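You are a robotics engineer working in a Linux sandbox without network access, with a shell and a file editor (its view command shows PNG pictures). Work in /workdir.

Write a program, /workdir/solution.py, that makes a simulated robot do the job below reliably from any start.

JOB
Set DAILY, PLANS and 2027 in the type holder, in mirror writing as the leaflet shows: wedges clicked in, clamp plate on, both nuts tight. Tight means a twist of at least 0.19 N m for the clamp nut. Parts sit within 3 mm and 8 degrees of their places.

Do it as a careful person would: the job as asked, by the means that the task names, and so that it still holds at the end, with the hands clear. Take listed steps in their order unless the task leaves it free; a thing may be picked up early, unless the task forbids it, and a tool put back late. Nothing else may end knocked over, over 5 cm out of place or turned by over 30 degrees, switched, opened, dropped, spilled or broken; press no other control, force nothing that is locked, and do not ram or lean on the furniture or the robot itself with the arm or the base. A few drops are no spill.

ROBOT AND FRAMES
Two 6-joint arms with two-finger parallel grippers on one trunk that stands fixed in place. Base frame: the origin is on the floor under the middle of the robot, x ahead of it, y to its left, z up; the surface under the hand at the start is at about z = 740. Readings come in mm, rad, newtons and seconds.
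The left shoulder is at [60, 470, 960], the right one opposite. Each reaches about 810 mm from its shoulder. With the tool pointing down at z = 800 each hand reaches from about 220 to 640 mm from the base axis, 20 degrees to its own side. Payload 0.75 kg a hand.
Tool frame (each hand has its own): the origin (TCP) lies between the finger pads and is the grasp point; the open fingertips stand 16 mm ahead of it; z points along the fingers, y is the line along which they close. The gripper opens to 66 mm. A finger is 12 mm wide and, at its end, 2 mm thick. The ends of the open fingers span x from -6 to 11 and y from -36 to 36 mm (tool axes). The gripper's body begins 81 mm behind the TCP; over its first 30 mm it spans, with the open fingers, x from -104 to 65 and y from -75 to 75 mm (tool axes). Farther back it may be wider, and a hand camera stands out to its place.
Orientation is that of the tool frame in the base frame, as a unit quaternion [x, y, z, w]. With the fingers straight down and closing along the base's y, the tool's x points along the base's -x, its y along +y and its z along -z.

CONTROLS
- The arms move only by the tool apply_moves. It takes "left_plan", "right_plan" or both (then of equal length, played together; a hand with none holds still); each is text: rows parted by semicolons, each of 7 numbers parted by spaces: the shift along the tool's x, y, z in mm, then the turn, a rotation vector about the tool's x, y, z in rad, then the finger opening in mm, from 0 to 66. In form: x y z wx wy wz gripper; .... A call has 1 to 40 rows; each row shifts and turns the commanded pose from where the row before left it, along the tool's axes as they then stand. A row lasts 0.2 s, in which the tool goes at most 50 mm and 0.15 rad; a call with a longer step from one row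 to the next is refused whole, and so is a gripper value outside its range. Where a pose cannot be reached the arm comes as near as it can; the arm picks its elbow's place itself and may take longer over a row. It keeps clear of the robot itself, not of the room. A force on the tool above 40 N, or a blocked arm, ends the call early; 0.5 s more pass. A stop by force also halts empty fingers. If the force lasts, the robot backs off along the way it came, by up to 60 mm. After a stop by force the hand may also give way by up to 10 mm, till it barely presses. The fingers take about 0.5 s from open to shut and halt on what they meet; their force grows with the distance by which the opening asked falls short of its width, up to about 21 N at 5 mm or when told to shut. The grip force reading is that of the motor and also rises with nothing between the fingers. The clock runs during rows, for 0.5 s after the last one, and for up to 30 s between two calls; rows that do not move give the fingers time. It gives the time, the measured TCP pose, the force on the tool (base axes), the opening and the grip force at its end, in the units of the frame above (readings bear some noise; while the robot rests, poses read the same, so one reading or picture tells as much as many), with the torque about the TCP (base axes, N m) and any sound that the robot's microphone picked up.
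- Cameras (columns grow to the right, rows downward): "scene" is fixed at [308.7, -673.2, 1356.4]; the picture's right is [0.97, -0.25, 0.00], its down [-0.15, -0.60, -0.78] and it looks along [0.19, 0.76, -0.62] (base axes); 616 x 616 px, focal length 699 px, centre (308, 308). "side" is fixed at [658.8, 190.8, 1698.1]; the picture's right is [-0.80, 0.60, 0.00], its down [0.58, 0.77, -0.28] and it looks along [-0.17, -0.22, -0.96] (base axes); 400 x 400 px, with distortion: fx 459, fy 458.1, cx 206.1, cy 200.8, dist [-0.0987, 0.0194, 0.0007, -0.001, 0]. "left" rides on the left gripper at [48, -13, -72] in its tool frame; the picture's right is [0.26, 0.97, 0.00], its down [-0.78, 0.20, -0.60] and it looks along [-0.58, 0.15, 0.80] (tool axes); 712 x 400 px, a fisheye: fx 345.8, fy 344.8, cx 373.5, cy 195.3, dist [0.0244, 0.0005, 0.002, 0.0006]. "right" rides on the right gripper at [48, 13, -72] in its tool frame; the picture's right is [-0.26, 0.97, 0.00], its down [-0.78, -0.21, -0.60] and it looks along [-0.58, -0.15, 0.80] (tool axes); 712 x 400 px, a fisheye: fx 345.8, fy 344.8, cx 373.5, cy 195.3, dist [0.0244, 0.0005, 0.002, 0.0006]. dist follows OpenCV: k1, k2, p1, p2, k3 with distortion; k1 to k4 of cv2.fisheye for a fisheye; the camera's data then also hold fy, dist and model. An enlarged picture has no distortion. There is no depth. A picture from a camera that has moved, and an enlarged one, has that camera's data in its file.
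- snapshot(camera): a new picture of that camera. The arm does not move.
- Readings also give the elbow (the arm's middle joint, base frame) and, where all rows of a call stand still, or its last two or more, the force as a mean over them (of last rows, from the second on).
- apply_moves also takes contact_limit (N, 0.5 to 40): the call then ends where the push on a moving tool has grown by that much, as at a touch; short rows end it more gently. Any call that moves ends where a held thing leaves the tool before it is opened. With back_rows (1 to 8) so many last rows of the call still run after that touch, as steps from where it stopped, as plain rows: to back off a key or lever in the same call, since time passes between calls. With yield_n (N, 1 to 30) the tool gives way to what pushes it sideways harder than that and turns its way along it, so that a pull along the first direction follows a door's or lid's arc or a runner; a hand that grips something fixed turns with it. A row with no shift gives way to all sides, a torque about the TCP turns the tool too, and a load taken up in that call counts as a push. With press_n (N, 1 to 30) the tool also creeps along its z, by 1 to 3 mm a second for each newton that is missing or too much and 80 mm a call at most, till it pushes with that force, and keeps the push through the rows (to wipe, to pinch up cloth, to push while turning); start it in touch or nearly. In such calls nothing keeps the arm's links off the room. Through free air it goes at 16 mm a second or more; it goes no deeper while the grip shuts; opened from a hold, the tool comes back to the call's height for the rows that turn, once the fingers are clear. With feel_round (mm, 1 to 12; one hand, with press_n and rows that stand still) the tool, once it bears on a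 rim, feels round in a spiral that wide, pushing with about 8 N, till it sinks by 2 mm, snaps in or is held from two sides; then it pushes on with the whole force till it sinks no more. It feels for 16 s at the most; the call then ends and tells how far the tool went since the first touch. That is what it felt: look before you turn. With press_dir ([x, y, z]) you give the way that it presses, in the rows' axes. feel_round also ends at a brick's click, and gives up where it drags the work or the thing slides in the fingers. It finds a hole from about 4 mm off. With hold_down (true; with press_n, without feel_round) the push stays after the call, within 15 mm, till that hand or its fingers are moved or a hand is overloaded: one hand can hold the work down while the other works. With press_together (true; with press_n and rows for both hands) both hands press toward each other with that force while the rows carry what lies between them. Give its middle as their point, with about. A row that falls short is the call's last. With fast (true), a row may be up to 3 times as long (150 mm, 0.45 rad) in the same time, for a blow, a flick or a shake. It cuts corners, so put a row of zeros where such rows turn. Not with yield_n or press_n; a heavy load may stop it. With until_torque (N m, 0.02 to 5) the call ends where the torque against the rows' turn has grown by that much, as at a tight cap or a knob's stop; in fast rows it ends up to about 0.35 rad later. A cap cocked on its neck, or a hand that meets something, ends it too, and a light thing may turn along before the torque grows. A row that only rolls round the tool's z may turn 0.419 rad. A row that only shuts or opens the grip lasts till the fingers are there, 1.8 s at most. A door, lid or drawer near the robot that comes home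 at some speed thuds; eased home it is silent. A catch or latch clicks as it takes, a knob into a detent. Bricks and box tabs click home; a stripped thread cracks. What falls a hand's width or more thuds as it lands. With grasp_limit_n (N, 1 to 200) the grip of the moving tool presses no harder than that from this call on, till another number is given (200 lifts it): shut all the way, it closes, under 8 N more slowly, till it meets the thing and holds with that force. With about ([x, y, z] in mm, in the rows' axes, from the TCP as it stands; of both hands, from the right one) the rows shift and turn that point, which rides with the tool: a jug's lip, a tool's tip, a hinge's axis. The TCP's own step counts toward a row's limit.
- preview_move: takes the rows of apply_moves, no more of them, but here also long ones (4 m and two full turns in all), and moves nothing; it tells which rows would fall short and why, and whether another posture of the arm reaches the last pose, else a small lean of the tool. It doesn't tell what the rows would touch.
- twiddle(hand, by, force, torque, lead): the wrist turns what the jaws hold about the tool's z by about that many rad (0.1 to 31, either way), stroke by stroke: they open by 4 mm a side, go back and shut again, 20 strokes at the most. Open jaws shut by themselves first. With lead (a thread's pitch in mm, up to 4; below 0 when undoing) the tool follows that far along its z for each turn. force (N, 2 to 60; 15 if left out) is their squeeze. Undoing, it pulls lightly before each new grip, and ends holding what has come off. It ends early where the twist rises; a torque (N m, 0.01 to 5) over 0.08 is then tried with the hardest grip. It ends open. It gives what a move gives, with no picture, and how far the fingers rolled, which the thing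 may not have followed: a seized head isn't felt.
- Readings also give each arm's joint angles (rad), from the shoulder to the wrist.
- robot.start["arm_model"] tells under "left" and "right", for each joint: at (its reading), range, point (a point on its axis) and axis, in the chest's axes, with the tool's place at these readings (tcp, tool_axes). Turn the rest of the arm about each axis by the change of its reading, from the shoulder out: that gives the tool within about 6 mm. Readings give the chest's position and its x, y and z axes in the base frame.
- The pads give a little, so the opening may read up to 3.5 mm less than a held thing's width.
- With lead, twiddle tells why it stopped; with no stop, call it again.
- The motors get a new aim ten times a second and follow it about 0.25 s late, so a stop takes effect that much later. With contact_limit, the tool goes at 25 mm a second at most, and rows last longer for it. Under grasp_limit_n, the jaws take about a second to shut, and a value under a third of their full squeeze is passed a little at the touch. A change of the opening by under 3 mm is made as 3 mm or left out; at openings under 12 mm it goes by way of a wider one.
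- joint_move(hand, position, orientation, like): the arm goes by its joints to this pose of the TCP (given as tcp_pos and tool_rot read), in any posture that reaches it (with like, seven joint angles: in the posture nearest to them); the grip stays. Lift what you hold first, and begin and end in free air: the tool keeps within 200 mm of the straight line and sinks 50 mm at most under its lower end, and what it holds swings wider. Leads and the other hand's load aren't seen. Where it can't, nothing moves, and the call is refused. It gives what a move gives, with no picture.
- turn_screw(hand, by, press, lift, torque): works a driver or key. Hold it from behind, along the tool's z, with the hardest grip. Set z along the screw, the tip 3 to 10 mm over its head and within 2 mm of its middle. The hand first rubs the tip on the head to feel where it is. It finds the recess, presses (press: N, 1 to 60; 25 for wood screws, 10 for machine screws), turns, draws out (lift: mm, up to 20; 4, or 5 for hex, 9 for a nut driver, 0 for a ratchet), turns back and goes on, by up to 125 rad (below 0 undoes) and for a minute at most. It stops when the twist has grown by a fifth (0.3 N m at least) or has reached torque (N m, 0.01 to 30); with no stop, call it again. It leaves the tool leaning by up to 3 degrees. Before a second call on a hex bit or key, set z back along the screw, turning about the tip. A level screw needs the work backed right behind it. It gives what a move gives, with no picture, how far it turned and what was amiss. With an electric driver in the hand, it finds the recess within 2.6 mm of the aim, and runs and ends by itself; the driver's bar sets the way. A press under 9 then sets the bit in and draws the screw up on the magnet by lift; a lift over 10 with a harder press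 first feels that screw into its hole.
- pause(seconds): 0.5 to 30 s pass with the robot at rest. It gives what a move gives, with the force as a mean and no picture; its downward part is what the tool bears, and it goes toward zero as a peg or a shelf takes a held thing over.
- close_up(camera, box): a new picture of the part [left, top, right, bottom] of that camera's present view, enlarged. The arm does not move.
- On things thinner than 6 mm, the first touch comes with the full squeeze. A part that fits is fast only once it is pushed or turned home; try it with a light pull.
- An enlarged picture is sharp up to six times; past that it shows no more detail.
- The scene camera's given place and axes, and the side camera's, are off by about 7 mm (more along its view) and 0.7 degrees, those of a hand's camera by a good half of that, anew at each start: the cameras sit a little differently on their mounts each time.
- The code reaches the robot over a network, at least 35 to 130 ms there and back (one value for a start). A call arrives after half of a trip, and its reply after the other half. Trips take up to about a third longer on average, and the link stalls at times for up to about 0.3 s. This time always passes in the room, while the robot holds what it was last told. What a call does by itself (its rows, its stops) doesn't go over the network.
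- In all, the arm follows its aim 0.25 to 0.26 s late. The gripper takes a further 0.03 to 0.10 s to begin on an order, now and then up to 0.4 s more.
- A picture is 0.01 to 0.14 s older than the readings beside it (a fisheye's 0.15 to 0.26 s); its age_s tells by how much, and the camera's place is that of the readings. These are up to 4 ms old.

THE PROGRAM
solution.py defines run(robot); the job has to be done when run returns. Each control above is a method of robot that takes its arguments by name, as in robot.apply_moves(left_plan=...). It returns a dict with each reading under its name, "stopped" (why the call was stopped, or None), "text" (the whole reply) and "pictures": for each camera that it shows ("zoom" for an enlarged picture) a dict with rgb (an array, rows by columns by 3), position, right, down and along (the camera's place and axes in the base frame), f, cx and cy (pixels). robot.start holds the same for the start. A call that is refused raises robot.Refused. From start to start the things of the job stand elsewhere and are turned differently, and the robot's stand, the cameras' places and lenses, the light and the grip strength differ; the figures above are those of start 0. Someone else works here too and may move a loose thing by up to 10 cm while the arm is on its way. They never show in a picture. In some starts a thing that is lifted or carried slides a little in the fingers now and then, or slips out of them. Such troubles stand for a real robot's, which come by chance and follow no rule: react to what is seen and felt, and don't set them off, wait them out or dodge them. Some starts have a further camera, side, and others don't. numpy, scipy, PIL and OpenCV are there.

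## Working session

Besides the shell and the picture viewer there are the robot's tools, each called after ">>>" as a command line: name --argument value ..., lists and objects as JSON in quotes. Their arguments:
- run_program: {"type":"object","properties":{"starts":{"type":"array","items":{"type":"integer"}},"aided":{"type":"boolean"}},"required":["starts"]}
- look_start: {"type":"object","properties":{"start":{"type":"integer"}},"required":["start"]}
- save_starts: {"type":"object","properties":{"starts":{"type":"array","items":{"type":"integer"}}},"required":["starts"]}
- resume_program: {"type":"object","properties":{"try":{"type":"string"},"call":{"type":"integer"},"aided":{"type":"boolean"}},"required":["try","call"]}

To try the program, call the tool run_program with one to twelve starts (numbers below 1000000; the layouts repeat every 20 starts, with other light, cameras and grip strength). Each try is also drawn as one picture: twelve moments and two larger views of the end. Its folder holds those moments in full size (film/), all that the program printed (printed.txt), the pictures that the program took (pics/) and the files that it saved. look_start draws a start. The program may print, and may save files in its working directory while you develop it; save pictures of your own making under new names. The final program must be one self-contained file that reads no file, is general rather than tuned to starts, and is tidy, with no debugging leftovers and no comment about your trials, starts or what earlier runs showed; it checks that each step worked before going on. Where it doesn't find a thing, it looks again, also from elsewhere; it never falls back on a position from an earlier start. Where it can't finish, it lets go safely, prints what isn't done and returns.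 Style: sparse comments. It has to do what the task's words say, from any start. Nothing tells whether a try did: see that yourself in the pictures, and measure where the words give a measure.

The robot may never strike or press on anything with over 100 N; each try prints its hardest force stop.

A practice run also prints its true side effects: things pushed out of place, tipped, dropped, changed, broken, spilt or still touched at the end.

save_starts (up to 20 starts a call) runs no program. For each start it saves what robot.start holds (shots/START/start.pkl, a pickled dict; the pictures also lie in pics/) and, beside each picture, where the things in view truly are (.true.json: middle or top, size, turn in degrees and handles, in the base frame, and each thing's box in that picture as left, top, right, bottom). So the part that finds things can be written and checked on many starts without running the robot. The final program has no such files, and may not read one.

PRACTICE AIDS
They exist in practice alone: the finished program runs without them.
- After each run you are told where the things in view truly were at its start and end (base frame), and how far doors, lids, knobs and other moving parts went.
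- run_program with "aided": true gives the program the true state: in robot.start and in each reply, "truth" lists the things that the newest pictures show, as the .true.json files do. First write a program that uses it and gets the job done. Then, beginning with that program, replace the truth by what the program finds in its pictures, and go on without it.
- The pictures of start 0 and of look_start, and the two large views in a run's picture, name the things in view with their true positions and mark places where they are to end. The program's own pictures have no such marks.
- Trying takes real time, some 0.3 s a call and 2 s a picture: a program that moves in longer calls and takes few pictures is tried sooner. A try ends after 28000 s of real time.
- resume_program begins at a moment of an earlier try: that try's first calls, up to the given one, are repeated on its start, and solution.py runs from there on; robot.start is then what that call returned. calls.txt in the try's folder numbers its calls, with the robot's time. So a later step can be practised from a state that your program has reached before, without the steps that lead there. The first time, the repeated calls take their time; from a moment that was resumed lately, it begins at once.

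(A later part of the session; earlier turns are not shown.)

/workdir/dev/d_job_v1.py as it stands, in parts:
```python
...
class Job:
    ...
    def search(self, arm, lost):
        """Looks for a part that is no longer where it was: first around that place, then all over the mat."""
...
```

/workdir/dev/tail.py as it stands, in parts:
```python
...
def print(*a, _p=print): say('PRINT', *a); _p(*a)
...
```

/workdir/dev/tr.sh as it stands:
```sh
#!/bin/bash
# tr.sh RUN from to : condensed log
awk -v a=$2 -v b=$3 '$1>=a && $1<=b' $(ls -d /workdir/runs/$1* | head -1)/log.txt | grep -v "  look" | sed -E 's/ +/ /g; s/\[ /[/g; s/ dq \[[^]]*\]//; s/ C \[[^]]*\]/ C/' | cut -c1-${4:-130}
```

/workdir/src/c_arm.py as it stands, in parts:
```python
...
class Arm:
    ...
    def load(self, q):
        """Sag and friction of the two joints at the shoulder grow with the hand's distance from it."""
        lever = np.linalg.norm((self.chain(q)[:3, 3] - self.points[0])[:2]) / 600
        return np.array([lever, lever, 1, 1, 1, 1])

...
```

>>> run_program --starts '[0,3,6,8,10,11,14,17,18,19]'

```text
start 0: the program ran to its end; ended at 1555 s after 877 calls; force stops 0; side effects: none; picture: runs/022_start0/film.png
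truly, at the start (base frame, mm): type holder middle [485.0, 0.0, 769.0], turned -90.0 degrees; letter y block middle [440.0, -208.0, 764.0], turned -90.0 degrees; letter l block middle [440.0, 266.0, 764.0], turned -90.0 degrees; letter i block middle [505.0, -324.0, 764.0], turned -90.0 degrees; letter a block middle [505.0, 150.0, 764.0], turned -90.0 degrees; letter d block middle [440.0, -324.0, 764.0], turned -90.0 degrees; letter s block middle [440.0, 150.0, 764.0], turned -90.0 degrees; letter n block middle [505.0, -208.0, 764.0], turned -90.0 degrees; letter a block middle [505.0, 266.0, 764.0], turned -90.0 degrees; letter l block middle [440.0, -150.0, 764.0], turned -90.0 degrees; letter p block middle [440.0, 324.0, 764.0], turned -90.0 degrees; figure seven block middle [505.0, -266.0, 764.0], turned -90.0 degrees; figure two block middle [505.0, 208.0, 764.0], turned -90.0 degrees; figure zero block middle [440.0, -266.0, 764.0], turned -90.0 degrees; figure two block middle [440.0, 208.0, 764.0], turned -90.0 degrees; clamp plate middle [606.0, 220.0, 757.0], turned 0.0 degrees
truly, at the end (base frame, mm): type holder middle [483.0, 1.0, 769.0], turned -91.0 degrees; letter y block middle [530.0, 70.0, 776.0], turned -91.0 degrees; letter l block middle [483.0, 11.0, 776.0], turned -91.0 degrees; letter i block middle [529.0, 30.0, 776.0], turned -91.0 degrees; letter a block middle [528.0, 10.0, 776.0], turned -91.0 degrees; letter d block middle [528.0, -10.0, 776.0], turned -91.0 degrees; letter s block middle [484.0, 71.0, 776.0], turned -91.0 degrees; letter n block middle [484.0, 51.0, 776.0], turned -91.0 degrees; letter a block middle [484.0, 31.0, 776.0], turned -91.0 degrees; letter l block middle [529.0, 50.0, 776.0], turned -91.0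 degrees; letter p block middle [483.0, -9.0, 776.0], turned -91.0 degrees; figure seven block middle [439.0, 69.0, 776.0], turned -91.0 degrees; figure two block middle [439.0, 44.0, 776.0], turned -91.0 degrees; figure zero block middle [438.0, 19.0, 776.0], turned -91.0 degrees; figure two block middle [438.0, -6.0, 776.0], turned -91.0 degrees; clamp plate middle [482.0, -56.0, 785.0], turned -91.0 degrees
calls 877 real 3325 cpu 29

start 3: the program ran to its end; ended at 1829 s after 1084 calls; force stops 0; side effects: none; picture: runs/022_start3/film.png
truly, at the start (base frame, mm): type holder middle [485.0, 0.0, 769.0], turned -90.0 degrees; letter y block middle [440.0, -208.0, 764.0], turned -90.0 degrees; letter l block middle [440.0, 266.0, 764.0], turned -90.0 degrees; letter i block middle [505.0, -324.0, 764.0], turned -90.0 degrees; letter a block middle [505.0, 150.0, 764.0], turned -90.0 degrees; letter d block middle [440.0, -324.0, 764.0], turned -90.0 degrees; letter s block middle [440.0, 150.0, 764.0], turned -90.0 degrees; letter n block middle [505.0, -208.0, 764.0], turned -90.0 degrees; letter a block middle [505.0, 266.0, 764.0], turned -90.0 degrees; letter l block middle [440.0, -150.0, 764.0], turned -90.0 degrees; letter p block middle [440.0, 324.0, 764.0], turned -90.0 degrees; figure seven block middle [505.0, -266.0, 764.0], turned -90.0 degrees; figure two block middle [505.0, 208.0, 764.0], turned -90.0 degrees; figure zero block middle [440.0, -266.0, 764.0], turned -90.0 degrees; figure two block middle [440.0, 208.0, 764.0], turned -90.0 degrees; clamp plate middle [606.0, 220.0, 757.0], turned 0.0 degrees
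truly, at the end (base frame, mm): type holder middle [480.0, -1.0, 769.0], turned -92.0 degrees; letter y block middle [527.0, 68.0, 776.0], turned -92.0 degrees; letter l block middle [480.0, 9.0, 776.0], turned -92.0 degrees; letter i block middle [526.0, 28.0, 776.0], turned -92.0 degrees; letter a block middle [525.0, 8.0, 776.0], turned -92.0 degrees; letter d block middle [524.0, -12.0, 776.0], turned -92.0 degrees; letter s block middle [482.0, 69.0, 776.0], turned -92.0 degrees; letter n block middle [481.0, 49.0, 776.0], turned -92.0 degrees; letter a block middle [481.0, 29.0, 776.0], turned -92.0 degrees; letter l block middle [527.0, 48.0, 776.0], turned -92.0 degrees; letter p block middle [479.0, -11.0, 776.0], turned -92.0 degrees; figure seven block middle [437.0, 68.0, 776.0], turned -92.0 degrees; figure two block middle [436.0, 43.0, 776.0], turned -92.0 degrees; figure zero block middle [436.0, 18.0, 776.0], turned -92.0 degrees; figure two block middle [435.0, -7.0, 776.0], turned -92.0 degrees; clamp plate middle [477.0, -57.0, 785.0], turned -92.0 degrees
Trouble: the type holder was not found
Trouble: stopped in row 5 (left hand): the held thing left the tool; the commanded pose is now the measured one
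Trouble: L is not where it was
Trouble: the wedge of 2027 did not click in
calls 1084 real 3867 cpu 45

start 6: the program ran to its end; ended at 1709 s after 1014 calls; force stops 0; side effects: none; picture: runs/022_start6/film.png
truly, at the start (base frame, mm): type holder middle [485.0, 0.0, 769.0], turned -90.0 degrees; letter y block middle [440.0, -208.0, 764.0], turned -90.0 degrees; letter l block middle [440.0, 266.0, 764.0], turned -90.0 degrees; letter i block middle [505.0, -324.0, 764.0], turned -90.0 degrees; letter a block middle [505.0, 150.0, 764.0], turned -90.0 degrees; letter d block middle [440.0, -324.0, 764.0], turned -90.0 degrees; letter s block middle [440.0, 150.0, 764.0], turned -90.0 degrees; letter n block middle [505.0, -208.0, 764.0], turned -90.0 degrees; letter a block middle [505.0, 266.0, 764.0], turned -90.0 degrees; letter l block middle [440.0, -150.0, 764.0], turned -90.0 degrees; letter p block middle [440.0, 324.0, 764.0], turned -90.0 degrees; figure seven block middle [505.0, -266.0, 764.0], turned -90.0 degrees; figure two block middle [505.0, 208.0, 764.0], turned -90.0 degrees; figure zero block middle [440.0, -266.0, 764.0], turned -90.0 degrees; figure two block middle [440.0, 208.0, 764.0], turned -90.0 degrees; clamp plate middle [606.0, 220.0, 757.0], turned 0.0 degrees
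truly, at the end (base frame, mm): type holder middle [482.0, -1.0, 769.0], turned -91.0 degrees; letter y block middle [529.0, 68.0, 776.0], turned -91.0 degrees; letter l block middle [483.0, 10.0, 776.0], turned -91.0 degrees; letter i block middle [528.0, 29.0, 776.0], turned -91.0 degrees; letter a block middle [528.0, 9.0, 776.0], turned -91.0 degrees; letter d block middle [527.0, -11.0, 776.0], turned -91.0 degrees; letter s block middle [484.0, 69.0, 776.0], turned -91.0 degrees; letter n block middle [484.0, 49.0, 776.0], turned -91.0 degrees; letter a block middle [483.0, 30.0, 776.0], turned -91.0 degrees; letter l block middle [528.0, 49.0, 776.0], turned -91.0 degrees; letter p block middle [482.0, -10.0, 776.0], turned -91.0 degrees; figure seven block middle [439.0, 68.0, 776.0], turned -91.0 degrees; figure two block middle [438.0, 43.0, 776.0], turned -91.0 degrees; figure zero block middle [438.0, 18.0, 776.0], turned -91.0 degrees; figure two block middle [437.0, -7.0, 776.0], turned -91.0 degrees; clamp plate middle [482.0, -58.0, 785.0], turned -92.0 degrees
Trouble: D is not where it was
calls 1014 real 3876 cpu 35

start 8: the program ran to its end; ended at 1519 s after 824 calls; force stops 0; side effects: none; picture: runs/022_start8/film.png
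truly, at the start (base frame, mm): type holder middle [485.0, 0.0, 769.0], turned -90.0 degrees; letter y block middle [440.0, -208.0, 764.0], turned -90.0 degrees; letter l block middle [440.0, 266.0, 764.0], turned -90.0 degrees; letter i block middle [505.0, -324.0, 764.0], turned -90.0 degrees; letter a block middle [505.0, 150.0, 764.0], turned -90.0 degrees; letter d block middle [440.0, -324.0, 764.0], turned -90.0 degrees; letter s block middle [440.0, 150.0, 764.0], turned -90.0 degrees; letter n block middle [505.0, -208.0, 764.0], turned -90.0 degrees; letter a block middle [505.0, 266.0, 764.0], turned -90.0 degrees; letter l block middle [440.0, -150.0, 764.0], turned -90.0 degrees; letter p block middle [440.0, 324.0, 764.0], turned -90.0 degrees; figure seven block middle [505.0, -266.0, 764.0], turned -90.0 degrees; figure two block middle [505.0, 208.0, 764.0], turned -90.0 degrees; figure zero block middle [440.0, -266.0, 764.0], turned -90.0 degrees; figure two block middle [440.0, 208.0, 764.0], turned -90.0 degrees; clamp plate middle [606.0, 220.0, 757.0], turned 0.0 degrees
truly, at the end (base frame, mm): type holder middle [485.0, 1.0, 769.0], turned -90.0 degrees; letter y block middle [530.0, 71.0, 776.0], turned -90.0 degrees; letter l block middle [484.0, 12.0, 776.0], turned -90.0 degrees; letter i block middle [529.0, 32.0, 776.0], turned -90.0 degrees; letter a block middle [529.0, 12.0, 776.0], turned -90.0 degrees; letter d block middle [529.0, -8.0, 776.0], turned -90.0 degrees; letter s block middle [484.0, 71.0, 776.0], turned -90.0 degrees; letter n block middle [484.0, 51.0, 776.0], turned -90.0 degrees; letter a block middle [485.0, 31.0, 776.0], turned -90.0 degrees; letter l block middle [530.0, 52.0, 776.0], turned -90.0 degrees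; letter p block middle [485.0, -8.0, 776.0], turned -90.0 degrees; figure seven block middle [439.0, 69.0, 776.0], turned -90.0 degrees; figure two block middle [440.0, -6.0, 776.0], turned -89.0 degrees; figure zero block middle [439.0, 19.0, 776.0], turned -90.0 degrees; figure two block middle [439.0, 44.0, 776.0], turned -90.0 degrees; clamp plate middle [485.0, -55.0, 785.0], turned -90.0 degrees
Trouble: stopped in row 7 (left hand): the held thing left the tool; the commanded pose is now the measured one
calls 824 real 3357 cpu 32

start 10: the program ran to its end; ended at 1540 s after 869 calls; force stops 0; side effects: none; picture: runs/022_start10/film.png
truly, at the start (base frame, mm): type holder middle [483.0, -5.0, 769.0], turned -91.0 degrees; letter y block middle [436.0, -212.0, 764.0], turned -91.0 degrees; letter l block middle [441.0, 262.0, 764.0], turned -91.0 degrees; letter i block middle [499.0, -329.0, 764.0], turned -91.0 degrees; letter a block middle [505.0, 145.0, 764.0], turned -91.0 degrees; letter d block middle [434.0, -328.0, 764.0], turned -91.0 degrees; letter s block middle [440.0, 146.0, 764.0], turned -91.0 degrees; letter n block middle [501.0, -213.0, 764.0], turned -91.0 degrees; letter a block middle [506.0, 261.0, 764.0], turned -91.0 degrees; letter l block middle [436.0, -154.0, 764.0], turned -91.0 degrees; letter p block middle [442.0, 320.0, 764.0], turned -91.0 degrees; figure seven block middle [500.0, -271.0, 764.0], turned -91.0 degrees; figure two block middle [505.0, 203.0, 764.0], turned -91.0 degrees; figure zero block middle [435.0, -270.0, 764.0], turned -91.0 degrees; figure two block middle [440.0, 204.0, 764.0], turned -91.0 degrees; clamp plate middle [606.0, 214.0, 757.0], turned -1.0 degrees
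truly, at the end (base frame, mm): type holder middle [481.0, -4.0, 769.0], turned -91.0 degrees; letter y block middle [528.0, 65.0, 776.0], turned -91.0 degrees; letter l block middle [482.0, 6.0, 776.0], turned -92.0 degrees; letter i block middle [527.0, 25.0, 776.0], turned -92.0 degrees; letter a block middle [527.0, 5.0, 776.0], turned -92.0 degrees; letter d block middle [526.0, -15.0, 776.0], turned -91.0 degrees; letter s block middle [483.0, 66.0, 776.0], turned -92.0 degrees; letter n block middle [483.0, 46.0, 776.0], turned -92.0 degrees; letter a block middle [482.0, 26.0, 776.0], turned -92.0 degrees; letter l block middle [528.0, 45.0, 776.0], turned -92.0 degrees; letter p block middle [481.0, -14.0, 776.0], turned -92.0 degrees; figure seven block middle [438.0, 65.0, 776.0], turned -92.0 degrees; figure two block middle [436.0, -10.0, 776.0], turned -91.0 degrees; figure zero block middle [436.0, 15.0, 776.0], turned -92.0 degrees; figure two block middle [437.0, 40.0, 776.0], turned -92.0 degrees; clamp plate middle [480.0, -61.0, 785.0], turned -92.0 degrees
Trouble: A is not where it was
calls 869 real 3255 cpu 30

start 11: the program ran to its end; ended at 1492 s after 851 calls; force stops 0; side effects: none; picture: runs/022_start11/film.png
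truly, at the start (base frame, mm): type holder middle [479.0, -5.0, 769.0], turned -90.0 degrees; letter y block middle [432.0, -213.0, 764.0], turned -90.0 degrees; letter l block middle [436.0, 261.0, 764.0], turned -90.0 degrees; letter i block middle [496.0, -329.0, 764.0], turned -90.0 degrees; letter a block middle [500.0, 145.0, 764.0], turned -90.0 degrees; letter d block middle [431.0, -329.0, 764.0], turned -90.0 degrees; letter s block middle [435.0, 145.0, 764.0], turned -90.0 degrees; letter n block middle [497.0, -213.0, 764.0], turned -90.0 degrees; letter a block middle [501.0, 261.0, 764.0], turned -90.0 degrees; letter l block middle [433.0, -155.0, 764.0], turned -90.0 degrees; letter p block middle [436.0, 319.0, 764.0], turned -90.0 degrees; figure seven block middle [497.0, -271.0, 764.0], turned -90.0 degrees; figure two block middle [500.0, 203.0, 764.0], turned -90.0 degrees; figure zero block middle [432.0, -271.0, 764.0], turned -90.0 degrees; figure two block middle [435.0, 203.0, 764.0], turned -90.0 degrees; clamp plate middle [601.0, 214.0, 757.0], turned 0.0 degrees
truly, at the end (base frame, mm): type holder middle [476.0, -5.0, 769.0], turned -92.0 degrees; letter y block middle [523.0, 63.0, 776.0], turned -92.0 degrees; letter l block middle [477.0, 5.0, 776.0], turned -92.0 degrees; letter i block middle [522.0, 24.0, 776.0], turned -92.0 degrees; letter a block middle [522.0, 4.0, 776.0], turned -92.0 degrees; letter d block middle [521.0, -16.0, 776.0], turned -92.0 degrees; letter s block middle [478.0, 65.0, 776.0], turned -92.0 degrees; letter n block middle [478.0, 45.0, 776.0], turned -92.0 degrees; letter a block middle [477.0, 25.0, 776.0], turned -92.0 degrees; letter l block middle [523.0, 44.0, 776.0], turned -92.0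 degrees; letter p block middle [476.0, -15.0, 776.0], turned -92.0 degrees; figure seven block middle [433.0, 64.0, 776.0], turned -92.0 degrees; figure two block middle [431.0, -11.0, 776.0], turned -92.0 degrees; figure zero block middle [432.0, 14.0, 776.0], turned -92.0 degrees; figure two block middle [433.0, 39.0, 776.0], turned -92.0 degrees; clamp plate middle [474.0, -61.0, 785.0], turned -92.0 degrees
calls 851 real 3111 cpu 29

start 14: the program ran to its end; ended at 297 s after 194 calls; force stops 0; side effects: none; picture: runs/022_start14/film.png
truly, at the start (base frame, mm): type holder middle [481.0, -13.0, 769.0], turned -89.0 degrees; letter y block middle [441.0, -222.0, 764.0], turned -89.0 degrees; letter l block middle [430.0, 252.0, 764.0], turned -89.0 degrees; letter i block middle [509.0, -336.0, 764.0], turned -89.0 degrees; letter a block middle [498.0, 138.0, 764.0], turned -89.0 degrees; letter d block middle [444.0, -338.0, 764.0], turned -89.0 degrees; letter s block middle [433.0, 136.0, 764.0], turned -89.0 degrees; letter n block middle [506.0, -220.0, 764.0], turned -89.0 degrees; letter a block middle [495.0, 254.0, 764.0], turned -89.0 degrees; letter l block middle [440.0, -164.0, 764.0], turned -89.0 degrees; letter p block middle [429.0, 310.0, 764.0], turned -89.0 degrees; figure seven block middle [507.0, -278.0, 764.0], turned -89.0 degrees; figure two block middle [496.0, 196.0, 764.0], turned -89.0 degrees; figure zero block middle [442.0, -280.0, 764.0], turned -89.0 degrees; figure two block middle [431.0, 194.0, 764.0], turned -89.0 degrees; clamp plate middle [597.0, 210.0, 757.0], turned 1.0 degrees
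truly, at the end (base frame, mm): type holder middle [482.0, -12.0, 769.0], turned -89.0 degrees; letter y block middle [525.0, 59.0, 776.0], turned -89.0 degrees; letter l block middle [430.0, 252.0, 764.0], turned -89.0 degrees; letter i block middle [526.0, 19.0, 776.0], turned -89.0 degrees; letter a block middle [498.0, 138.0, 764.0], turned -89.0 degrees; letter d block middle [444.0, -338.0, 764.0], turned -89.0 degrees; letter s block middle [433.0, 136.0, 764.0], turned -89.0 degrees; letter n block middle [506.0, -220.0, 764.0], turned -89.0 degrees; letter a block middle [495.0, 254.0, 764.0], turned -89.0 degrees; letter l block middle [526.0, 39.0, 776.0], turned -88.0 degrees; letter p block middle [429.0, 310.0, 764.0], turned -89.0 degrees; figure seven block middle [508.0, -278.0, 764.0], turned -89.0 degrees; figure two block middle [497.0, 196.0, 764.0], turned -89.0 degrees; figure zero block middle [443.0, -280.0, 764.0], turned -89.0 degrees; figure two block middle [432.0, 194.0, 764.0], turned -89.0 degrees; clamp plate middle [597.0, 210.0, 757.0], turned 1.0 degrees
Trouble: there is no room for A
Trouble: there is no room for A
Trouble: there is no room for A
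Not done: setting DAILY, setting PLANS, setting 2027, clicking the wedges in, putting the plate on, tightening the nuts
calls 194 real 522 cpu 18

start 17: the program ran to its end; ended at 159 s after 132 calls; force stops 0; side effects: none; picture: runs/022_start17/film.png
truly, at the start (base frame, mm): type holder middle [473.0, -9.0, 769.0], turned -91.0 degrees; letter y block middle [426.0, -217.0, 764.0], turned -91.0 degrees; letter l block middle [432.0, 257.0, 764.0], turned -91.0 degrees; letter i block middle [489.0, -334.0, 764.0], turned -91.0 degrees; letter a block middle [495.0, 140.0, 764.0], turned -91.0 degrees; letter d block middle [424.0, -333.0, 764.0], turned -91.0 degrees; letter s block middle [430.0, 141.0, 764.0], turned -91.0 degrees; letter n block middle [491.0, -218.0, 764.0], turned -91.0 degrees; letter a block middle [497.0, 256.0, 764.0], turned -91.0 degrees; letter l block middle [426.0, -159.0, 764.0], turned -91.0 degrees; letter p block middle [432.0, 315.0, 764.0], turned -91.0 degrees; figure seven block middle [490.0, -276.0, 764.0], turned -91.0 degrees; figure two block middle [496.0, 198.0, 764.0], turned -91.0 degrees; figure zero block middle [425.0, -275.0, 764.0], turned -91.0 degrees; figure two block middle [431.0, 199.0, 764.0], turned -91.0 degrees; clamp plate middle [597.0, 209.0, 757.0], turned -1.0 degrees
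truly, at the end (base frame, mm): type holder middle [473.0, -9.0, 769.0], turned -91.0 degrees; letter y block middle [426.0, -217.0, 764.0], turned -91.0 degrees; letter l block middle [432.0, 257.0, 764.0], turned -91.0 degrees; letter i block middle [489.0, -334.0, 764.0], turned -91.0 degrees; letter a block middle [495.0, 140.0, 764.0], turned -91.0 degrees; letter d block middle [424.0, -333.0, 764.0], turned -91.0 degrees; letter s block middle [430.0, 141.0, 764.0], turned -91.0 degrees; letter n block middle [491.0, -218.0, 764.0], turned -91.0 degrees; letter a block middle [497.0, 256.0, 764.0], turned -91.0 degrees; letter l block middle [426.0, -159.0, 764.0], turned -91.0 degrees; letter p block middle [432.0, 315.0, 764.0], turned -91.0 degrees; figure seven block middle [490.0, -276.0, 764.0], turned -91.0 degrees; figure two block middle [496.0, 198.0, 764.0], turned -91.0 degrees; figure zero block middle [425.0, -275.0, 764.0], turned -91.0 degrees; figure two block middle [431.0, 199.0, 764.0], turned -91.0 degrees; clamp plate middle [597.0, 209.0, 757.0], turned -1.0 degrees
Trouble: the type holder was not found
Trouble: the type holder was not found
Trouble: the type holder was not found
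Not done: setting DAILY, setting PLANS, setting 2027, clicking the wedges in, putting the plate on, tightening the nuts
calls 132 real 320 cpu 14

start 18: the program ran to its end; ended at 218 s after 171 calls; force stops 0; side effects: none; picture: runs/022_start18/film.png
truly, at the start (base frame, mm): type holder middle [477.0, -13.0, 769.0], turned -92.0 degrees; letter y block middle [425.0, -219.0, 764.0], turned -92.0 degrees; letter l block middle [441.0, 255.0, 764.0], turned -92.0 degrees; letter i block middle [487.0, -337.0, 764.0], turned -92.0 degrees; letter a block middle [502.0, 137.0, 764.0], turned -92.0 degrees; letter d block middle [422.0, -335.0, 764.0], turned -92.0 degrees; letter s block middle [437.0, 139.0, 764.0], turned -92.0 degrees; letter n block middle [490.0, -221.0, 764.0], turned -92.0 degrees; letter a block middle [506.0, 252.0, 764.0], turned -92.0 degrees; letter l block middle [427.0, -161.0, 764.0], turned -92.0 degrees; letter p block middle [443.0, 313.0, 764.0], turned -92.0 degrees; figure seven block middle [489.0, -279.0, 764.0], turned -92.0 degrees; figure two block middle [504.0, 194.0, 764.0], turned -92.0 degrees; figure zero block middle [424.0, -277.0, 764.0], turned -92.0 degrees; figure two block middle [439.0, 197.0, 764.0], turned -92.0 degrees; clamp plate middle [606.0, 203.0, 757.0], turned -2.0 degrees
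truly, at the end (base frame, mm): type holder middle [477.0, -13.0, 769.0], turned -92.0 degrees; letter y block middle [425.0, -219.0, 764.0], turned -92.0 degrees; letter l block middle [441.0, 255.0, 764.0], turned -92.0 degrees; letter i block middle [487.0, -337.0, 764.0], turned -92.0 degrees; letter a block middle [502.0, 137.0, 764.0], turned -92.0 degrees; letter d block middle [422.0, -335.0, 764.0], turned -92.0 degrees; letter s block middle [437.0, 139.0, 764.0], turned -92.0 degrees; letter n block middle [490.0, -221.0, 764.0], turned -92.0 degrees; letter a block middle [506.0, 252.0, 764.0], turned -92.0 degrees; letter l block middle [427.0, -161.0, 764.0], turned -92.0 degrees; letter p block middle [443.0, 313.0, 764.0], turned -92.0 degrees; figure seven block middle [489.0, -279.0, 764.0], turned -92.0 degrees; figure two block middle [504.0, 194.0, 764.0], turned -92.0 degrees; figure zero block middle [424.0, -277.0, 764.0], turned -92.0 degrees; figure two block middle [439.0, 197.0, 764.0], turned -92.0 degrees; clamp plate middle [606.0, 203.0, 757.0], turned -2.0 degrees
Trouble: the type holder was not found
Trouble: the type holder was not found
Trouble: the type holder was not found
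Not done: setting DAILY, setting PLANS, setting 2027, clicking the wedges in, putting the plate on, tightening the nuts
calls 171 real 415 cpu 21

start 19: the program ran to its end; ended at 2007 s after 1201 calls; force stops 0; side effects: none; picture: runs/022_start19/film.png
truly, at the start (base frame, mm): type holder middle [473.0, -2.0, 769.0], turned -90.0 degrees; letter y block middle [429.0, -211.0, 764.0], turned -90.0 degrees; letter l block middle [427.0, 263.0, 764.0], turned -90.0 degrees; letter i block middle [494.0, -326.0, 764.0], turned -90.0 degrees; letter a block middle [492.0, 148.0, 764.0], turned -90.0 degrees; letter d block middle [429.0, -327.0, 764.0], turned -90.0 degrees; letter s block middle [427.0, 147.0, 764.0], turned -90.0 degrees; letter n block middle [494.0, -210.0, 764.0], turned -90.0 degrees; letter a block middle [492.0, 264.0, 764.0], turned -90.0 degrees; letter l block middle [428.0, -153.0, 764.0], turned -90.0 degrees; letter p block middle [426.0, 321.0, 764.0], turned -90.0 degrees; figure seven block middle [494.0, -268.0, 764.0], turned -90.0 degrees; figure two block middle [492.0, 206.0, 764.0], turned -90.0 degrees; figure zero block middle [429.0, -269.0, 764.0], turned -90.0 degrees; figure two block middle [427.0, 205.0, 764.0], turned -90.0 degrees; clamp plate middle [593.0, 218.0, 757.0], turned 0.0 degrees
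truly, at the end (base frame, mm): type holder middle [469.0, -4.0, 769.0], turned -91.0 degrees; letter y block middle [516.0, 65.0, 776.0], turned -91.0 degrees; letter l block middle [470.0, 6.0, 776.0], turned -91.0 degrees; letter i block middle [515.0, 25.0, 776.0], turned -91.0 degrees; letter a block middle [514.0, 5.0, 776.0], turned -91.0 degrees; letter d block middle [514.0, -15.0, 776.0], turned -91.0 degrees; letter s block middle [471.0, 66.0, 776.0], turned -91.0 degrees; letter n block middle [471.0, 46.0, 776.0], turned -91.0 degrees; letter a block middle [470.0, 26.0, 776.0], turned -91.0 degrees; letter l block middle [516.0, 45.0, 776.0], turned -91.0 degrees; letter p block middle [469.0, -14.0, 776.0], turned -91.0 degrees; figure seven block middle [426.0, 64.0, 776.0], turned -91.0 degrees; figure two block middle [425.0, 39.0, 776.0], turned -91.0 degrees; figure zero block middle [424.0, 14.0, 776.0], turned -91.0 degrees; figure two block middle [424.0, -11.0, 776.0], turned -91.0 degrees; clamp plate middle [469.0, -61.0, 785.0], turned -92.0 degrees
Trouble: stopped in row 12 (right hand): the held thing left the tool; the commanded pose is now the measured one
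Trouble: I did not go into its channel
Trouble: stopped in row 6 (left hand): the held thing left the tool; the commanded pose is now the measured one
Trouble: 2 is not where it was
Trouble: the wedge of 2027 did not click in
Trouble: the wedge of 2027 did not click in
calls 1201 real 4238 cpu 50
```

```bash
cd /workdir; for s in 0 3 6 8 10 11 19; do echo "start $s grip $(grep -m1 'grip r 0 ' runs/022_start$s/log.txt | awk '{print $NF}')"; grep -E "LADDER|LEAN|SEATED|roll -?0.39|roll 0\.[0-9]+ |roll -0\.[0-9]+ " runs/022_start$s/log.txt | awk '/roll/{m=$(NF-1); l=$7} /LADDER/{printf "%s%s:%s %.0f l%s M%s | ", ($3>0?"+":"-"),$4,substr($5,1,1),$6*1000,l,m} /LEAN/{printf "\n lean %s: ", $3}'; echo; done
```

```text
start 0 grip 20.80

 lean 0: +0.16:T 110 l-5 M-0.08 | +0.20:T 170 l-4 M-0.06 | +0.24:T 180 l-8 M-0.04 | +0.28:F 380 l9 M0.29 | -0.10:T -10 l-6 M0.05 | -0.15:T -10 l-2 M-0.03 | -0.19:T -390 l-2 M0.01 | -0.23:T -0 l3 M-0.06 | +0.24:F 380 l8 M0.17 | 
 lean 6: +0.16:T 10 l0 M-0.03 | +0.20:T 30 l-2 M-0.02 | +0.24:T 380 l-1 M-0.03 | +0.28:F 380 l7 M0.10 | -0.10:T -10 l-3 M0.01 | -0.15:T -10 l2 M0.10 | -0.19:T -10 l5 M0.07 | -0.23:F -380 l-9 M-0.10 | +0.24:T 110 l2 M-0.02 | 
start 3 grip 25.00

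 lean 0: +0.16:T 180 l-0 M-0.13 | +0.20:T 200 l0 M-0.15 | +0.24:T 230 l-4 M-0.07 | +0.28:F 380 l16 M0.31 | -0.10:T -0 l-7 M-0.04 | -0.15:T -10 l1 M0.08 | -0.19:T -10 l1 M0.08 | -0.23:F -380 l-5 M-0.13 | +0.24:T 220 l-0 M-0.01 | 
 lean 7: +0.16:T 10 l-4 M-0.16 | +0.20:T 10 l-3 M0.01 | +0.24:F 380 l16 M0.30 | +0.28:T 190 l-3 M-0.03 | -0.10:T -0 l-0 M0.03 | -0.15:T -0 l-4 M0.01 | -0.19:T -0 l2 M0.03 | -0.23:T -380 l2 M-0.08 | +0.24:F 390 l1 M0.06 | 
start 6 grip 33.30

 lean 0: +0.16:F 370 l19 M0.43 | +0.20:T 370 l-3 M-0.02 | +0.24:F 380 l20 M0.43 | +0.28:F 360 l16 M0.37 | -0.10:F -380 l-7 M-0.02 | -0.15:T -10 l7 M0.06 | -0.19:F -390 l-6 M-0.03 | -0.23:F -380 l-1 M-0.01 | +0.24:F 390 l15 M0.42 | 
 lean 6: +0.16:T 130 l-3 M0.00 | +0.20:T 150 l-1 M-0.09 | +0.24:T 150 l-3 M-0.06 | +0.28:T 230 l-4 M-0.01 | -0.10:T -10 l-6 M-0.01 | -0.15:T -0 l-5 M-0.04 | -0.19:T -10 l4 M-0.07 | -0.23:F -380 l-4 M-0.12 | +0.24:F 370 l17 M0.22 | 
start 8 grip 24.10

 lean 0: +0.16:T 240 l4 M-0.03 | +0.20:T 220 l-1 M0.04 | +0.24:F 370 l13 M0.33 | +0.28:F 370 l16 M0.37 | -0.10:T -10 l5 M0.16 | -0.15:T -30 l-1 M0.14 | -0.19:F -390 l-5 M-0.07 | -0.23:F -380 l-2 M-0.12 | +0.24:T 280 l2 M0.01 | 
 lean 7: +0.16:F 380 l4 M0.11 | +0.20:F 380 l5 M0.10 | +0.24:F 380 l10 M0.10 | +0.28:F 380 l7 M0.13 | -0.10:F -390 l-5 M-0.11 | -0.15:F -390 l-3 M-0.05 | -0.19:F -380 l-3 M-0.07 | -0.23:F -380 l-7 M-0.08 | +0.24:F 380 l9 M0.16 | 
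start 10 grip 32.80

 lean 0: +0.16:F 380 l16 M0.38 | +0.20:F 360 l19 M0.38 | +0.24:F 380 l16 M0.30 | +0.28:F 370 l14 M0.22 | -0.10:T -10 l11 M0.13 | -0.15:T -10 l0 M0.03 | -0.19:F -370 l-16 M-0.30 | -0.23:F -370 l-10 M-0.15 | +0.24:F 380 l13 M0.40 | 
 lean 5: +0.16:T 170 l7 M-0.01 | +0.20:T 110 l-3 M-0.08 | +0.24:T 340 l-3 M0.00 | +0.28:T 390 l-3 M-0.04 | -0.10:T -10 l0 M0.02 | -0.15:F -390 l-5 M-0.12 | -0.19:F -380 l-4 M-0.11 | -0.23:F -380 l-4 M-0.14 | +0.24:F 380 l10 M0.18 | 
start 11 grip 33.10

 lean 0: +0.16:T 200 l6 M-0.07 | +0.20:T 210 l-3 M-0.03 | +0.24:T 230 l-9 M-0.13 | +0.28:T 250 l-3 M-0.08 | -0.10:T -0 l-2 M-0.05 | -0.15:T -0 l5 M-0.02 | -0.19:T -10 l-0 M-0.05 | -0.23:F -390 l-2 M-0.16 | +0.24:F 370 l21 M0.42 | 
 lean 4: +0.16:F 390 l5 M0.06 | +0.20:T 270 l-5 M-0.09 | +0.24:F 380 l17 M0.45 | +0.28:F 370 l19 M0.34 | -0.10:T -10 l6 M0.10 | -0.15:T -10 l2 M0.14 | -0.19:T -10 l9 M0.10 | -0.23:F -380 l-12 M-0.20 | +0.24:F 380 l16 M0.37 | 
start 19 grip 32.70

 lean 0: +0.16:T 40 l-4 M0.01 | +0.20:T 40 l-1 M0.00 | +0.24:T 40 l1 M-0.05 | +0.28:T 20 l1 M0.02 | -0.10:T -10 l1 M0.20 | -0.15:T -10 l-7 M0.09 | -0.19:F -390 l-3 M-0.13 | -0.23:F -390 l-9 M-0.07 | +0.24:F 380 l4 M0.08 | 
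 lean 4: +0.16:T 60 l-0 M-0.04 | +0.20:T 60 l-6 M-0.02 | +0.24:T 390 l6 M-0.02 | +0.28:T 120 l-1 M-0.01 | -0.10:T -10 l3 M0.05 | -0.15:T -0 l4 M0.02 | -0.19:T -0 l1 M0.02 | -0.23:T -10 l-2 M0.10 | +0.24:T 160 l7 M0.05 | 
```

```bash
cd /workdir && c=$(grep "== tighten" runs/022_start0/log.txt | tail -1 | awk '{print $1}'); dev/tr.sh 022_start0 $c $((c+75)) 110 | grep -v "grip r" | head -90
```

```text
 706 mv r 6 tip [44.7 -70.7 72.7] err [0.3 -0.9 -0.3]
 706 == tighten nut
 708 mv r 57 tip [44.5 -71.3 73.7] err [0.9 -0.4 2.7]
 709 mv r 3 tip [42.5 -72.8 57.6] err [-1.1 -1.9 -2.4]
 710 reg r True 336 0.63 d [1.1 -0.2 -0.8] [0.0 0.1 0.1]
 711 mv r 3 tip [43.0 -72.4 48.3] err [-0.5 -1.5 -3.7]
 712 mv r 3 tip [42.8 -72.5 54.9] err [-1.0 -0.7 2.6]
 713 mv r 3 tip [43.7 -71.9 50.9] err [-0.2 -0.5 -1.1]
 713 LEAN 6
 714 mv r 4 tip [43.2 -71.1 34.6] err [-0.7 0.7 -1.4]
 715 mv r 3 tip [42.5 -71.8 37.0] err [-1.0 -1.0 1.1]
 718 roll 2.40 q -0.38 lead 10 tip [43.6 -68.0 39.0] M 0.06 21.80
 719 roll -2.40 q -2.76 lead -11 tip [43.2 -69.7 41.7] M -0.04 33.80
 720 mv r 3 tip [42.8 -70.8 36.5] err [-0.4 0.4 0.5]
 722 roll 2.40 q -0.37 lead 4 tip [42.8 -69.6 37.4] M 0.09 21.60
 723 roll -2.40 q -2.76 lead -8 tip [41.7 -71.6 37.3] M -0.04 33.80
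 724 mv r 3 tip [42.6 -71.0 37.8] err [-0.4 0.4 0.4]
 725 mv r 3 tip [41.8 -71.4 39.5] err [-0.8 -0.4 1.7]
 726 mv r 3 tip [43.3 -70.9 36.9] err [0.2 0.5 0.8]
 728 roll 2.40 q -0.36 lead 11 tip [42.5 -70.5 36.0] M 0.08 21.60
 729 roll -2.40 q -2.74 lead -14 tip [41.6 -71.9 34.4] M -0.06 33.80
 730 mv r 3 tip [43.3 -70.9 36.2] err [0.7 0.1 0.2]
 732 roll 2.40 q -0.37 lead 8 tip [41.7 -70.8 37.5] M 0.15 21.60
 733 roll -2.40 q -2.74 lead -15 tip [42.5 -71.8 37.4] M -0.07 33.80
 736 roll 2.40 q -0.37 lead 8 tip [41.4 -71.1 39.4] M 0.09 21.60
 737 roll -2.40 q -2.75 lead -13 tip [44.5 -70.2 41.6] M -0.03 33.50
 738 mv r 3 tip [43.0 -71.7 35.7] err [0.0 -0.1 -0.4]
 740 roll 2.40 q -0.37 lead 9 tip [41.9 -70.6 36.1] M 0.09 21.60
 741 roll -2.40 q -2.76 lead -5 tip [43.0 -70.9 36.4] M -0.04 33.80
 743 roll 2.40 q -0.37 lead 11 tip [41.5 -71.1 36.1] M 0.11 21.60
 744 roll -2.40 q -2.75 lead -12 tip [39.7 -71.3 34.3] M -0.05 33.80
 745 mv r 3 tip [42.5 -71.9 38.3] err [-0.2 -0.4 2.3]
 746 mv r 3 tip [44.0 -70.7 37.4] err [1.2 0.9 1.3]
 747 mv r 3 tip [43.8 -70.9 40.4] err [1.0 0.8 3.2]
 747 settled 3.16
 749 roll 2.40 q -0.36 lead 10 tip [40.7 -72.5 40.4] M 0.10 21.60
 750 roll -2.40 q -2.74 lead -12 tip [43.5 -72.2 39.1] M -0.02 34.60
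 751 mv r 3 tip [44.3 -70.8 38.8] err [1.5 0.8 2.7]
 752 mv r 3 tip [42.1 -72.0 35.1] err [-0.6 0.2 -1.2]
 753 mv r 3 tip [43.8 -70.3 36.9] err [1.0 1.1 1.7]
 756 roll 2.40 q -0.34 lead 11 tip [40.9 -72.3 37.4] M 0.06 21.60
 757 roll -2.40 q -2.72 lead -10 tip [44.2 -69.6 37.6] M -0.05 33.50
 758 mv r 3 tip [42.0 -71.9 37.1] err [-0.5 -0.7 -0.2]
 759 mv r 3 tip [42.0 -71.9 37.2] err [0.0 -0.0 0.1]
 760 mv r 3 tip [42.1 -71.7 37.4] err [0.1 0.2 0.2]
 760 settled 1.13
 762 roll 2.40 q -0.35 lead 3 tip [41.7 -70.6 38.7] M 0.03 21.60
 763 roll -2.40 q -2.73 lead -14 tip [42.3 -71.1 37.9] M -0.06 33.50
 764 mv r 3 tip [41.1 -71.6 37.1] err [-1.2 -0.4 -0.8]
 765 mv r 3 tip [43.0 -70.6 40.0] err [0.3 0.8 2.7]
 766 mv r 3 tip [42.9 -70.8 35.9] err [0.6 0.4 -0.2]
 768 roll 2.40 q -0.35 lead 6 tip [41.1 -72.0 36.5] M 0.06 21.60
 769 roll -2.40 q -2.74 lead -13 tip [43.2 -70.3 40.9] M -0.07 33.50
 770 mv r 3 tip [43.2 -70.1 37.2] err [1.0 1.1 1.0]
 771 mv r 3 tip [41.3 -72.9 36.9] err [-1.3 -1.3 -0.0]
 772 mv r 3 tip [43.2 -71.8 38.8] err [0.6 -0.1 1.6]
 772 settled 2.01
 774 roll 2.40 q -0.33 lead 8 tip [40.9 -72.4 38.9] M 0.09 21.60
 775 roll -2.40 q -2.72 lead -2 tip [44.0 -69.5 41.4] M -0.09 33.50
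 776 mv r 3 tip [43.3 -70.6 38.4] err [1.2 0.6 2.3]
 777 mv r 3 tip [42.3 -72.1 34.1] err [0.2 -0.4 -2.4]
 778 mv r 3 tip [41.7 -72.2 36.2] err [-1.0 -0.5 0.2]
 778 settled 1.42
 781 roll 2.40 q -0.33 lead 9 tip [41.4 -71.5 39.4] M 0.09 21.60
```

```bash
cd /workdir && cat > /tmp/t2.py <<'E'
import pickle,sys,re,numpy as np
for s in sys.argv[1:]:
    L=[e for e in pickle.load(open(f'runs/022_start{s}/log.pkl','rb'))['log'] if e[0]=='call' and 'right_opening' in e[4]]
    print('start',s); n=0
    for a,b in zip(L,L[1:]):
        k=b[3]
        if 'until_torque' not in k: continue
        rows=k['right_plan'].split(';'); d=float(rows[-1].split()[5])
        if abs(d)>0.1 and not b[4]['stopped']: n+=1; continue
        m=re.search(r'row (\d+)',b[4]['stopped'] or '')
        print(b[1],'n',n,'thr',k['until_torque']*np.sign(d),'row',m and m.group(1),'dq %.0f'%(1e3*(b[4]['right_joint angles'][6]-a[4]['right_joint angles'][6])),'M0',a[4]['right_moment'][2],'M1',b[4]['right_moment'][2],'open',a[4]['right_opening'],b[4]['right_opening'],'dt %.1f'%(b[4]['t']-a[4]['t']), (b[4]['stopped'] or '')[28:130] if n else ''); n=0
E
python3 /tmp/t2.py 11 8; grep -h -A4 "SEATED" runs/022_start*/log.txt | grep -c None; for s in 0 3 6 8 10 11 19; do grep -B2 SEATED runs/022_start$s/log.txt | grep "fit nut" | sed -E 's/ +/ /g' | awk -v s=$s '{printf "%s: %s\n", s, $0}' | cut -c1-100; done
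```

```text
start 11
606 n 16 thr 0.12 row 3 dq 333 M0 -0.04 M1 -0.37 open 21.3 21.2 dt 1.2 ): the torque grew by the amount asked; the commanded pose is now the measured one
611 n 0 thr 0.16 row 22 dq 197 M0 0.03 M1 -0.07 open 21.8 21.2 dt 10.1 
616 n 0 thr 0.2 row 24 dq 212 M0 -0.08 M1 -0.03 open 21.8 21.2 dt 9.0 
621 n 0 thr 0.24 row 28 dq 232 M0 -0.14 M1 -0.13 open 22.1 21.3 dt 9.7 
627 n 0 thr 0.28 row 29 dq 253 M0 -0.02 M1 -0.08 open 22.1 21.2 dt 10.9 
632 n 0 thr -0.1 row 3 dq -3 M0 -0.01 M1 -0.05 open 22.2 22.2 dt 1.1 
637 n 0 thr -0.15 row 4 dq -3 M0 0.07 M1 -0.02 open 22.0 22.0 dt 1.3 
641 n 0 thr -0.19 row 4 dq -7 M0 -0.06 M1 -0.05 open 22.1 22.1 dt 1.3 
645 n 0 thr -0.23 row None dq -388 M0 -0.06 M1 -0.16 open 22.2 22.1 dt 11.3 
650 n 0 thr 0.24 row None dq 373 M0 0.12 M1 0.42 open 22.2 22.1 dt 12.5 
784 n 16 thr 0.12 row 3 dq 453 M0 -0.1 M1 -0.29 open 21.4 21.4 dt 1.4 ): the torque grew by the amount asked; the commanded pose is now the measured one
791 n 0 thr 0.16 row None dq 388 M0 0.06 M1 0.06 open 0.0 0.0 dt 9.3 
798 n 0 thr 0.2 row 31 dq 274 M0 -0.15 M1 -0.09 open 22.9 21.6 dt 10.0 
805 n 0 thr 0.24 row None dq 375 M0 0.09 M1 0.45 open 22.9 21.6 dt 13.8 
812 n 0 thr 0.28 row None dq 373 M0 0.01 M1 0.34 open 22.9 21.3 dt 13.0 
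819 n 0 thr -0.1 row 5 dq -10 M0 0.11 M1 0.1 open 23.1 23.1 dt 1.4 
825 n 0 thr -0.15 row 4 dq -10 M0 -0.03 M1 0.14 open 23.1 23.1 dt 1.2 
830 n 0 thr -0.19 row 5 dq -10 M0 0.1 M1 0.1 open 23.0 23.0 dt 1.4 
837 n 0 thr -0.23 row None dq -377 M0 0.11 M1 -0.2 open 23.0 21.4 dt 10.5 
843 n 0 thr 0.24 row None dq 376 M0 -0.01 M1 0.37 open 23.0 21.3 dt 12.9 
start 8
654 n 16 thr 0.12 row 3 dq 368 M0 -0.05 M1 -0.37 open 21.6 21.6 dt 1.3 ): the torque grew by the amount asked; the commanded pose is now the measured one
659 n 0 thr 0.16 row 27 dq 241 M0 -0.01 M1 -0.03 open 22.3 21.2 dt 11.3 
666 n 0 thr 0.2 row 25 dq 218 M0 0.0 M1 0.04 open 22.3 21.2 dt 8.7 
673 n 0 thr 0.24 row None dq 372 M0 -0.08 M1 0.33 open 22.3 22.0 dt 14.2 
678 n 0 thr 0.28 row None dq 374 M0 -0.06 M1 0.37 open 22.7 22.0 dt 13.1 
685 n 0 thr -0.1 row 4 dq -8 M0 0.08 M1 0.16 open 22.7 22.7 dt 1.4 
689 n 0 thr -0.15 row 5 dq -28 M0 -0.03 M1 0.14 open 22.7 22.7 dt 2.1 
693 n 0 thr -0.19 row None dq -386 M0 0.0 M1 -0.07 open 22.7 22.0 dt 9.4 
698 n 0 thr -0.23 row None dq -384 M0 0.02 M1 -0.12 open 22.7 22.7 dt 9.8 
705 n 0 thr 0.24 row 31 dq 281 M0 0.0 M1 0.01 open 22.3 21.6 dt 10.6 
758 n 1 thr 0.12 row 12 dq 2279 M0 -0.03 M1 -0.07 open 5.4 0.0 dt 4.4 d): the held thing left the tool; the commanded pose is now the measured one
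763 n 0 thr 0.16 row None dq 384 M0 -0.12 M1 0.11 open 5.8 5.8 dt 12.2 
770 n 0 thr 0.2 row None dq 377 M0 -0.04 M1 0.1 open 5.8 5.8 dt 11.8 
777 n 0 thr 0.24 row None dq 382 M0 -0.06 M1 0.1 open 5.8 6.1 dt 9.8 
784 n 0 thr 0.28 row None dq 382 M0 -0.06 M1 0.13 open 6.1 6.1 dt 9.8 
791 n 0 thr -0.1 row None dq -387 M0 -0.06 M1 -0.11 open 0.0 0.0 dt 8.6 
798 n 0 thr -0.15 row None dq -388 M0 0.09 M1 -0.05 open 0.0 0.0 dt 11.8 
805 n 0 thr -0.19 row None dq -382 M0 0.06 M1 -0.07 open 0.0 0.0 dt 10.6 
810 n 0 thr -0.23 row None dq -381 M0 0.09 M1 -0.08 open 5.4 5.4 dt 11.8 
816 n 0 thr 0.24 row None dq 383 M0 0.01 M1 0.16 open 5.4 5.4 dt 13.0 
1
0:  679 fit nut [-43.7 -70.4 32.0] [-0.0 -0.0 -0.0] moved [ 1.3 0.2 -0.0] 0.79
0:  679 fit nut [-43.7 -70.3 31.8] [ 0.0 -0.0 -0.0] moved [-0.1 0.0 -0.2] 0.79
0:  875 fit nut [ 43.2 -70.9 32.0] [ 0.0 -0.0 -0.0] moved [0.4 0.0 0.0] 0.86
0:  875 fit nut [ 42.6 -71.1 33.3] [ 0.0 -0.0 -0.0] moved [-0.6 -0.2 1.3] 0.86
3:  893 fit nut [-43.7 -71.2 32.0] [ 0.0 -0.0 -0.0] moved [ 0.8 -0.3 -0.0] 0.81
3:  893 fit nut [-43.8 -71.2 31.8] [ 0.0 -0.0 -0.0] moved [-0.1 0.0 -0.2] 0.81
3: 1082 fit nut [ 43.1 -71.9 32.0] [ 0.0 -0.0 0.0] moved [-0.2 0.0 0.0] 0.81
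3: 1082 fit nut [ 42.9 -71.9 32.4] [ 0.0 -0.0 0.0] moved [-0.2 -0.1 0.4] 0.81
6:  820 fit nut [-43.8 -71.1 32.0] [0.0 0.0 0.0] moved [ 1.0 -0.3 -0.0] 0.79
6:  820 fit nut [-43.8 -71.1 31.9] [ 0.0 -0.0 0.0] moved [-0.0 0.0 -0.1] 0.79
6: 1012 fit nut [ 43.8 -71.4 32.0] [ 0.0 -0.1 0.0] moved [-0.1 -0.2 0.0] 0.89
6: 1012 fit nut [ 43.1 -71.6 33.6] [ 0.1 -0.1 0.0] moved [-0.7 -0.2 1.6] 0.89
8:  711 fit nut [-43.9 -71.0 32.0] [0.0 0.0 0.0] moved [ 0.8 -0.3 -0.0] 0.79
8:  711 fit nut [-43.8 -71.0 32.0] [0.0 0.0 0.0] moved [ 0.0 -0.0 0.0] 0.79
8:  822 fit nut [ 48.3 -68.5 32.0] [ 0.0 -0.0 -0.0] moved [-1.7 -0.4 -0.0] 0.20
8:  822 fit nut [ 48.4 -68.6 31.7] [ 0.0 0.0 -0.0] moved [ 0.1 -0.1 -0.3] 0.19
10:  672 fit nut [-43.8 -71.1 32.0] [ 0.0 0.0 -0.0] moved [ 0.3 -0.2 -0.0] 0.82
10:  672 fit nut [-43.8 -71.1 32.0] [ 0.0 0.0 -0.0] moved [ 0.0 -0.0 0.0] 0.82
10:  867 fit nut [ 43.6 -71.2 32.0] [ 0.0 -0.0 0.0] moved [ 0.4 -0.1 0.0] 0.84
10:  867 fit nut [ 43.5 -71.2 32.1] [ 0.0 -0.0 0.0] moved [-0.1 -0.0 0.1] 0.84
11:  656 fit nut [-43.5 -70.6 32.0] [-0.0 0.0 -0.0] moved [ 1.1 0.3 -0.0] 0.82
11:  656 fit nut [-43.5 -70.6 32.1] [-0.0 0.0 -0.0] moved [ 0.1 -0.0 0.1] 0.82
11:  849 fit nut [ 43.4 -71.4 32.0] [ 0.0 -0.0 -0.0] moved [0.1 0.1 0.0] 0.84
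11:  849 fit nut [ 42.3 -71.6 34.6] [ 0.1 -0.0 -0.0] moved [-1.1 -0.2 2.6] 0.83
19:  991 fit nut [-43.6 -71.1 32.0] [-0.0 0.0 0.0] moved [ 0.7 -0.4 -0.0] 0.82
19:  991 fit nut [-43.6 -71.1 32.0] [-0.0 0.0 0.0] moved [ 0.0 -0.0 -0.0] 0.82
19: 1199 fit nut [ 43.1 -71.3 32.0] [-0.0 -0.1 -0.0] moved [0.0 0.3 0.0] 0.89
19: 1199 fit nut [ 42.2 -71.5 34.3] [-0.0 -0.1 -0.0] moved [-1.0 -0.3 2.3] 0.88
```

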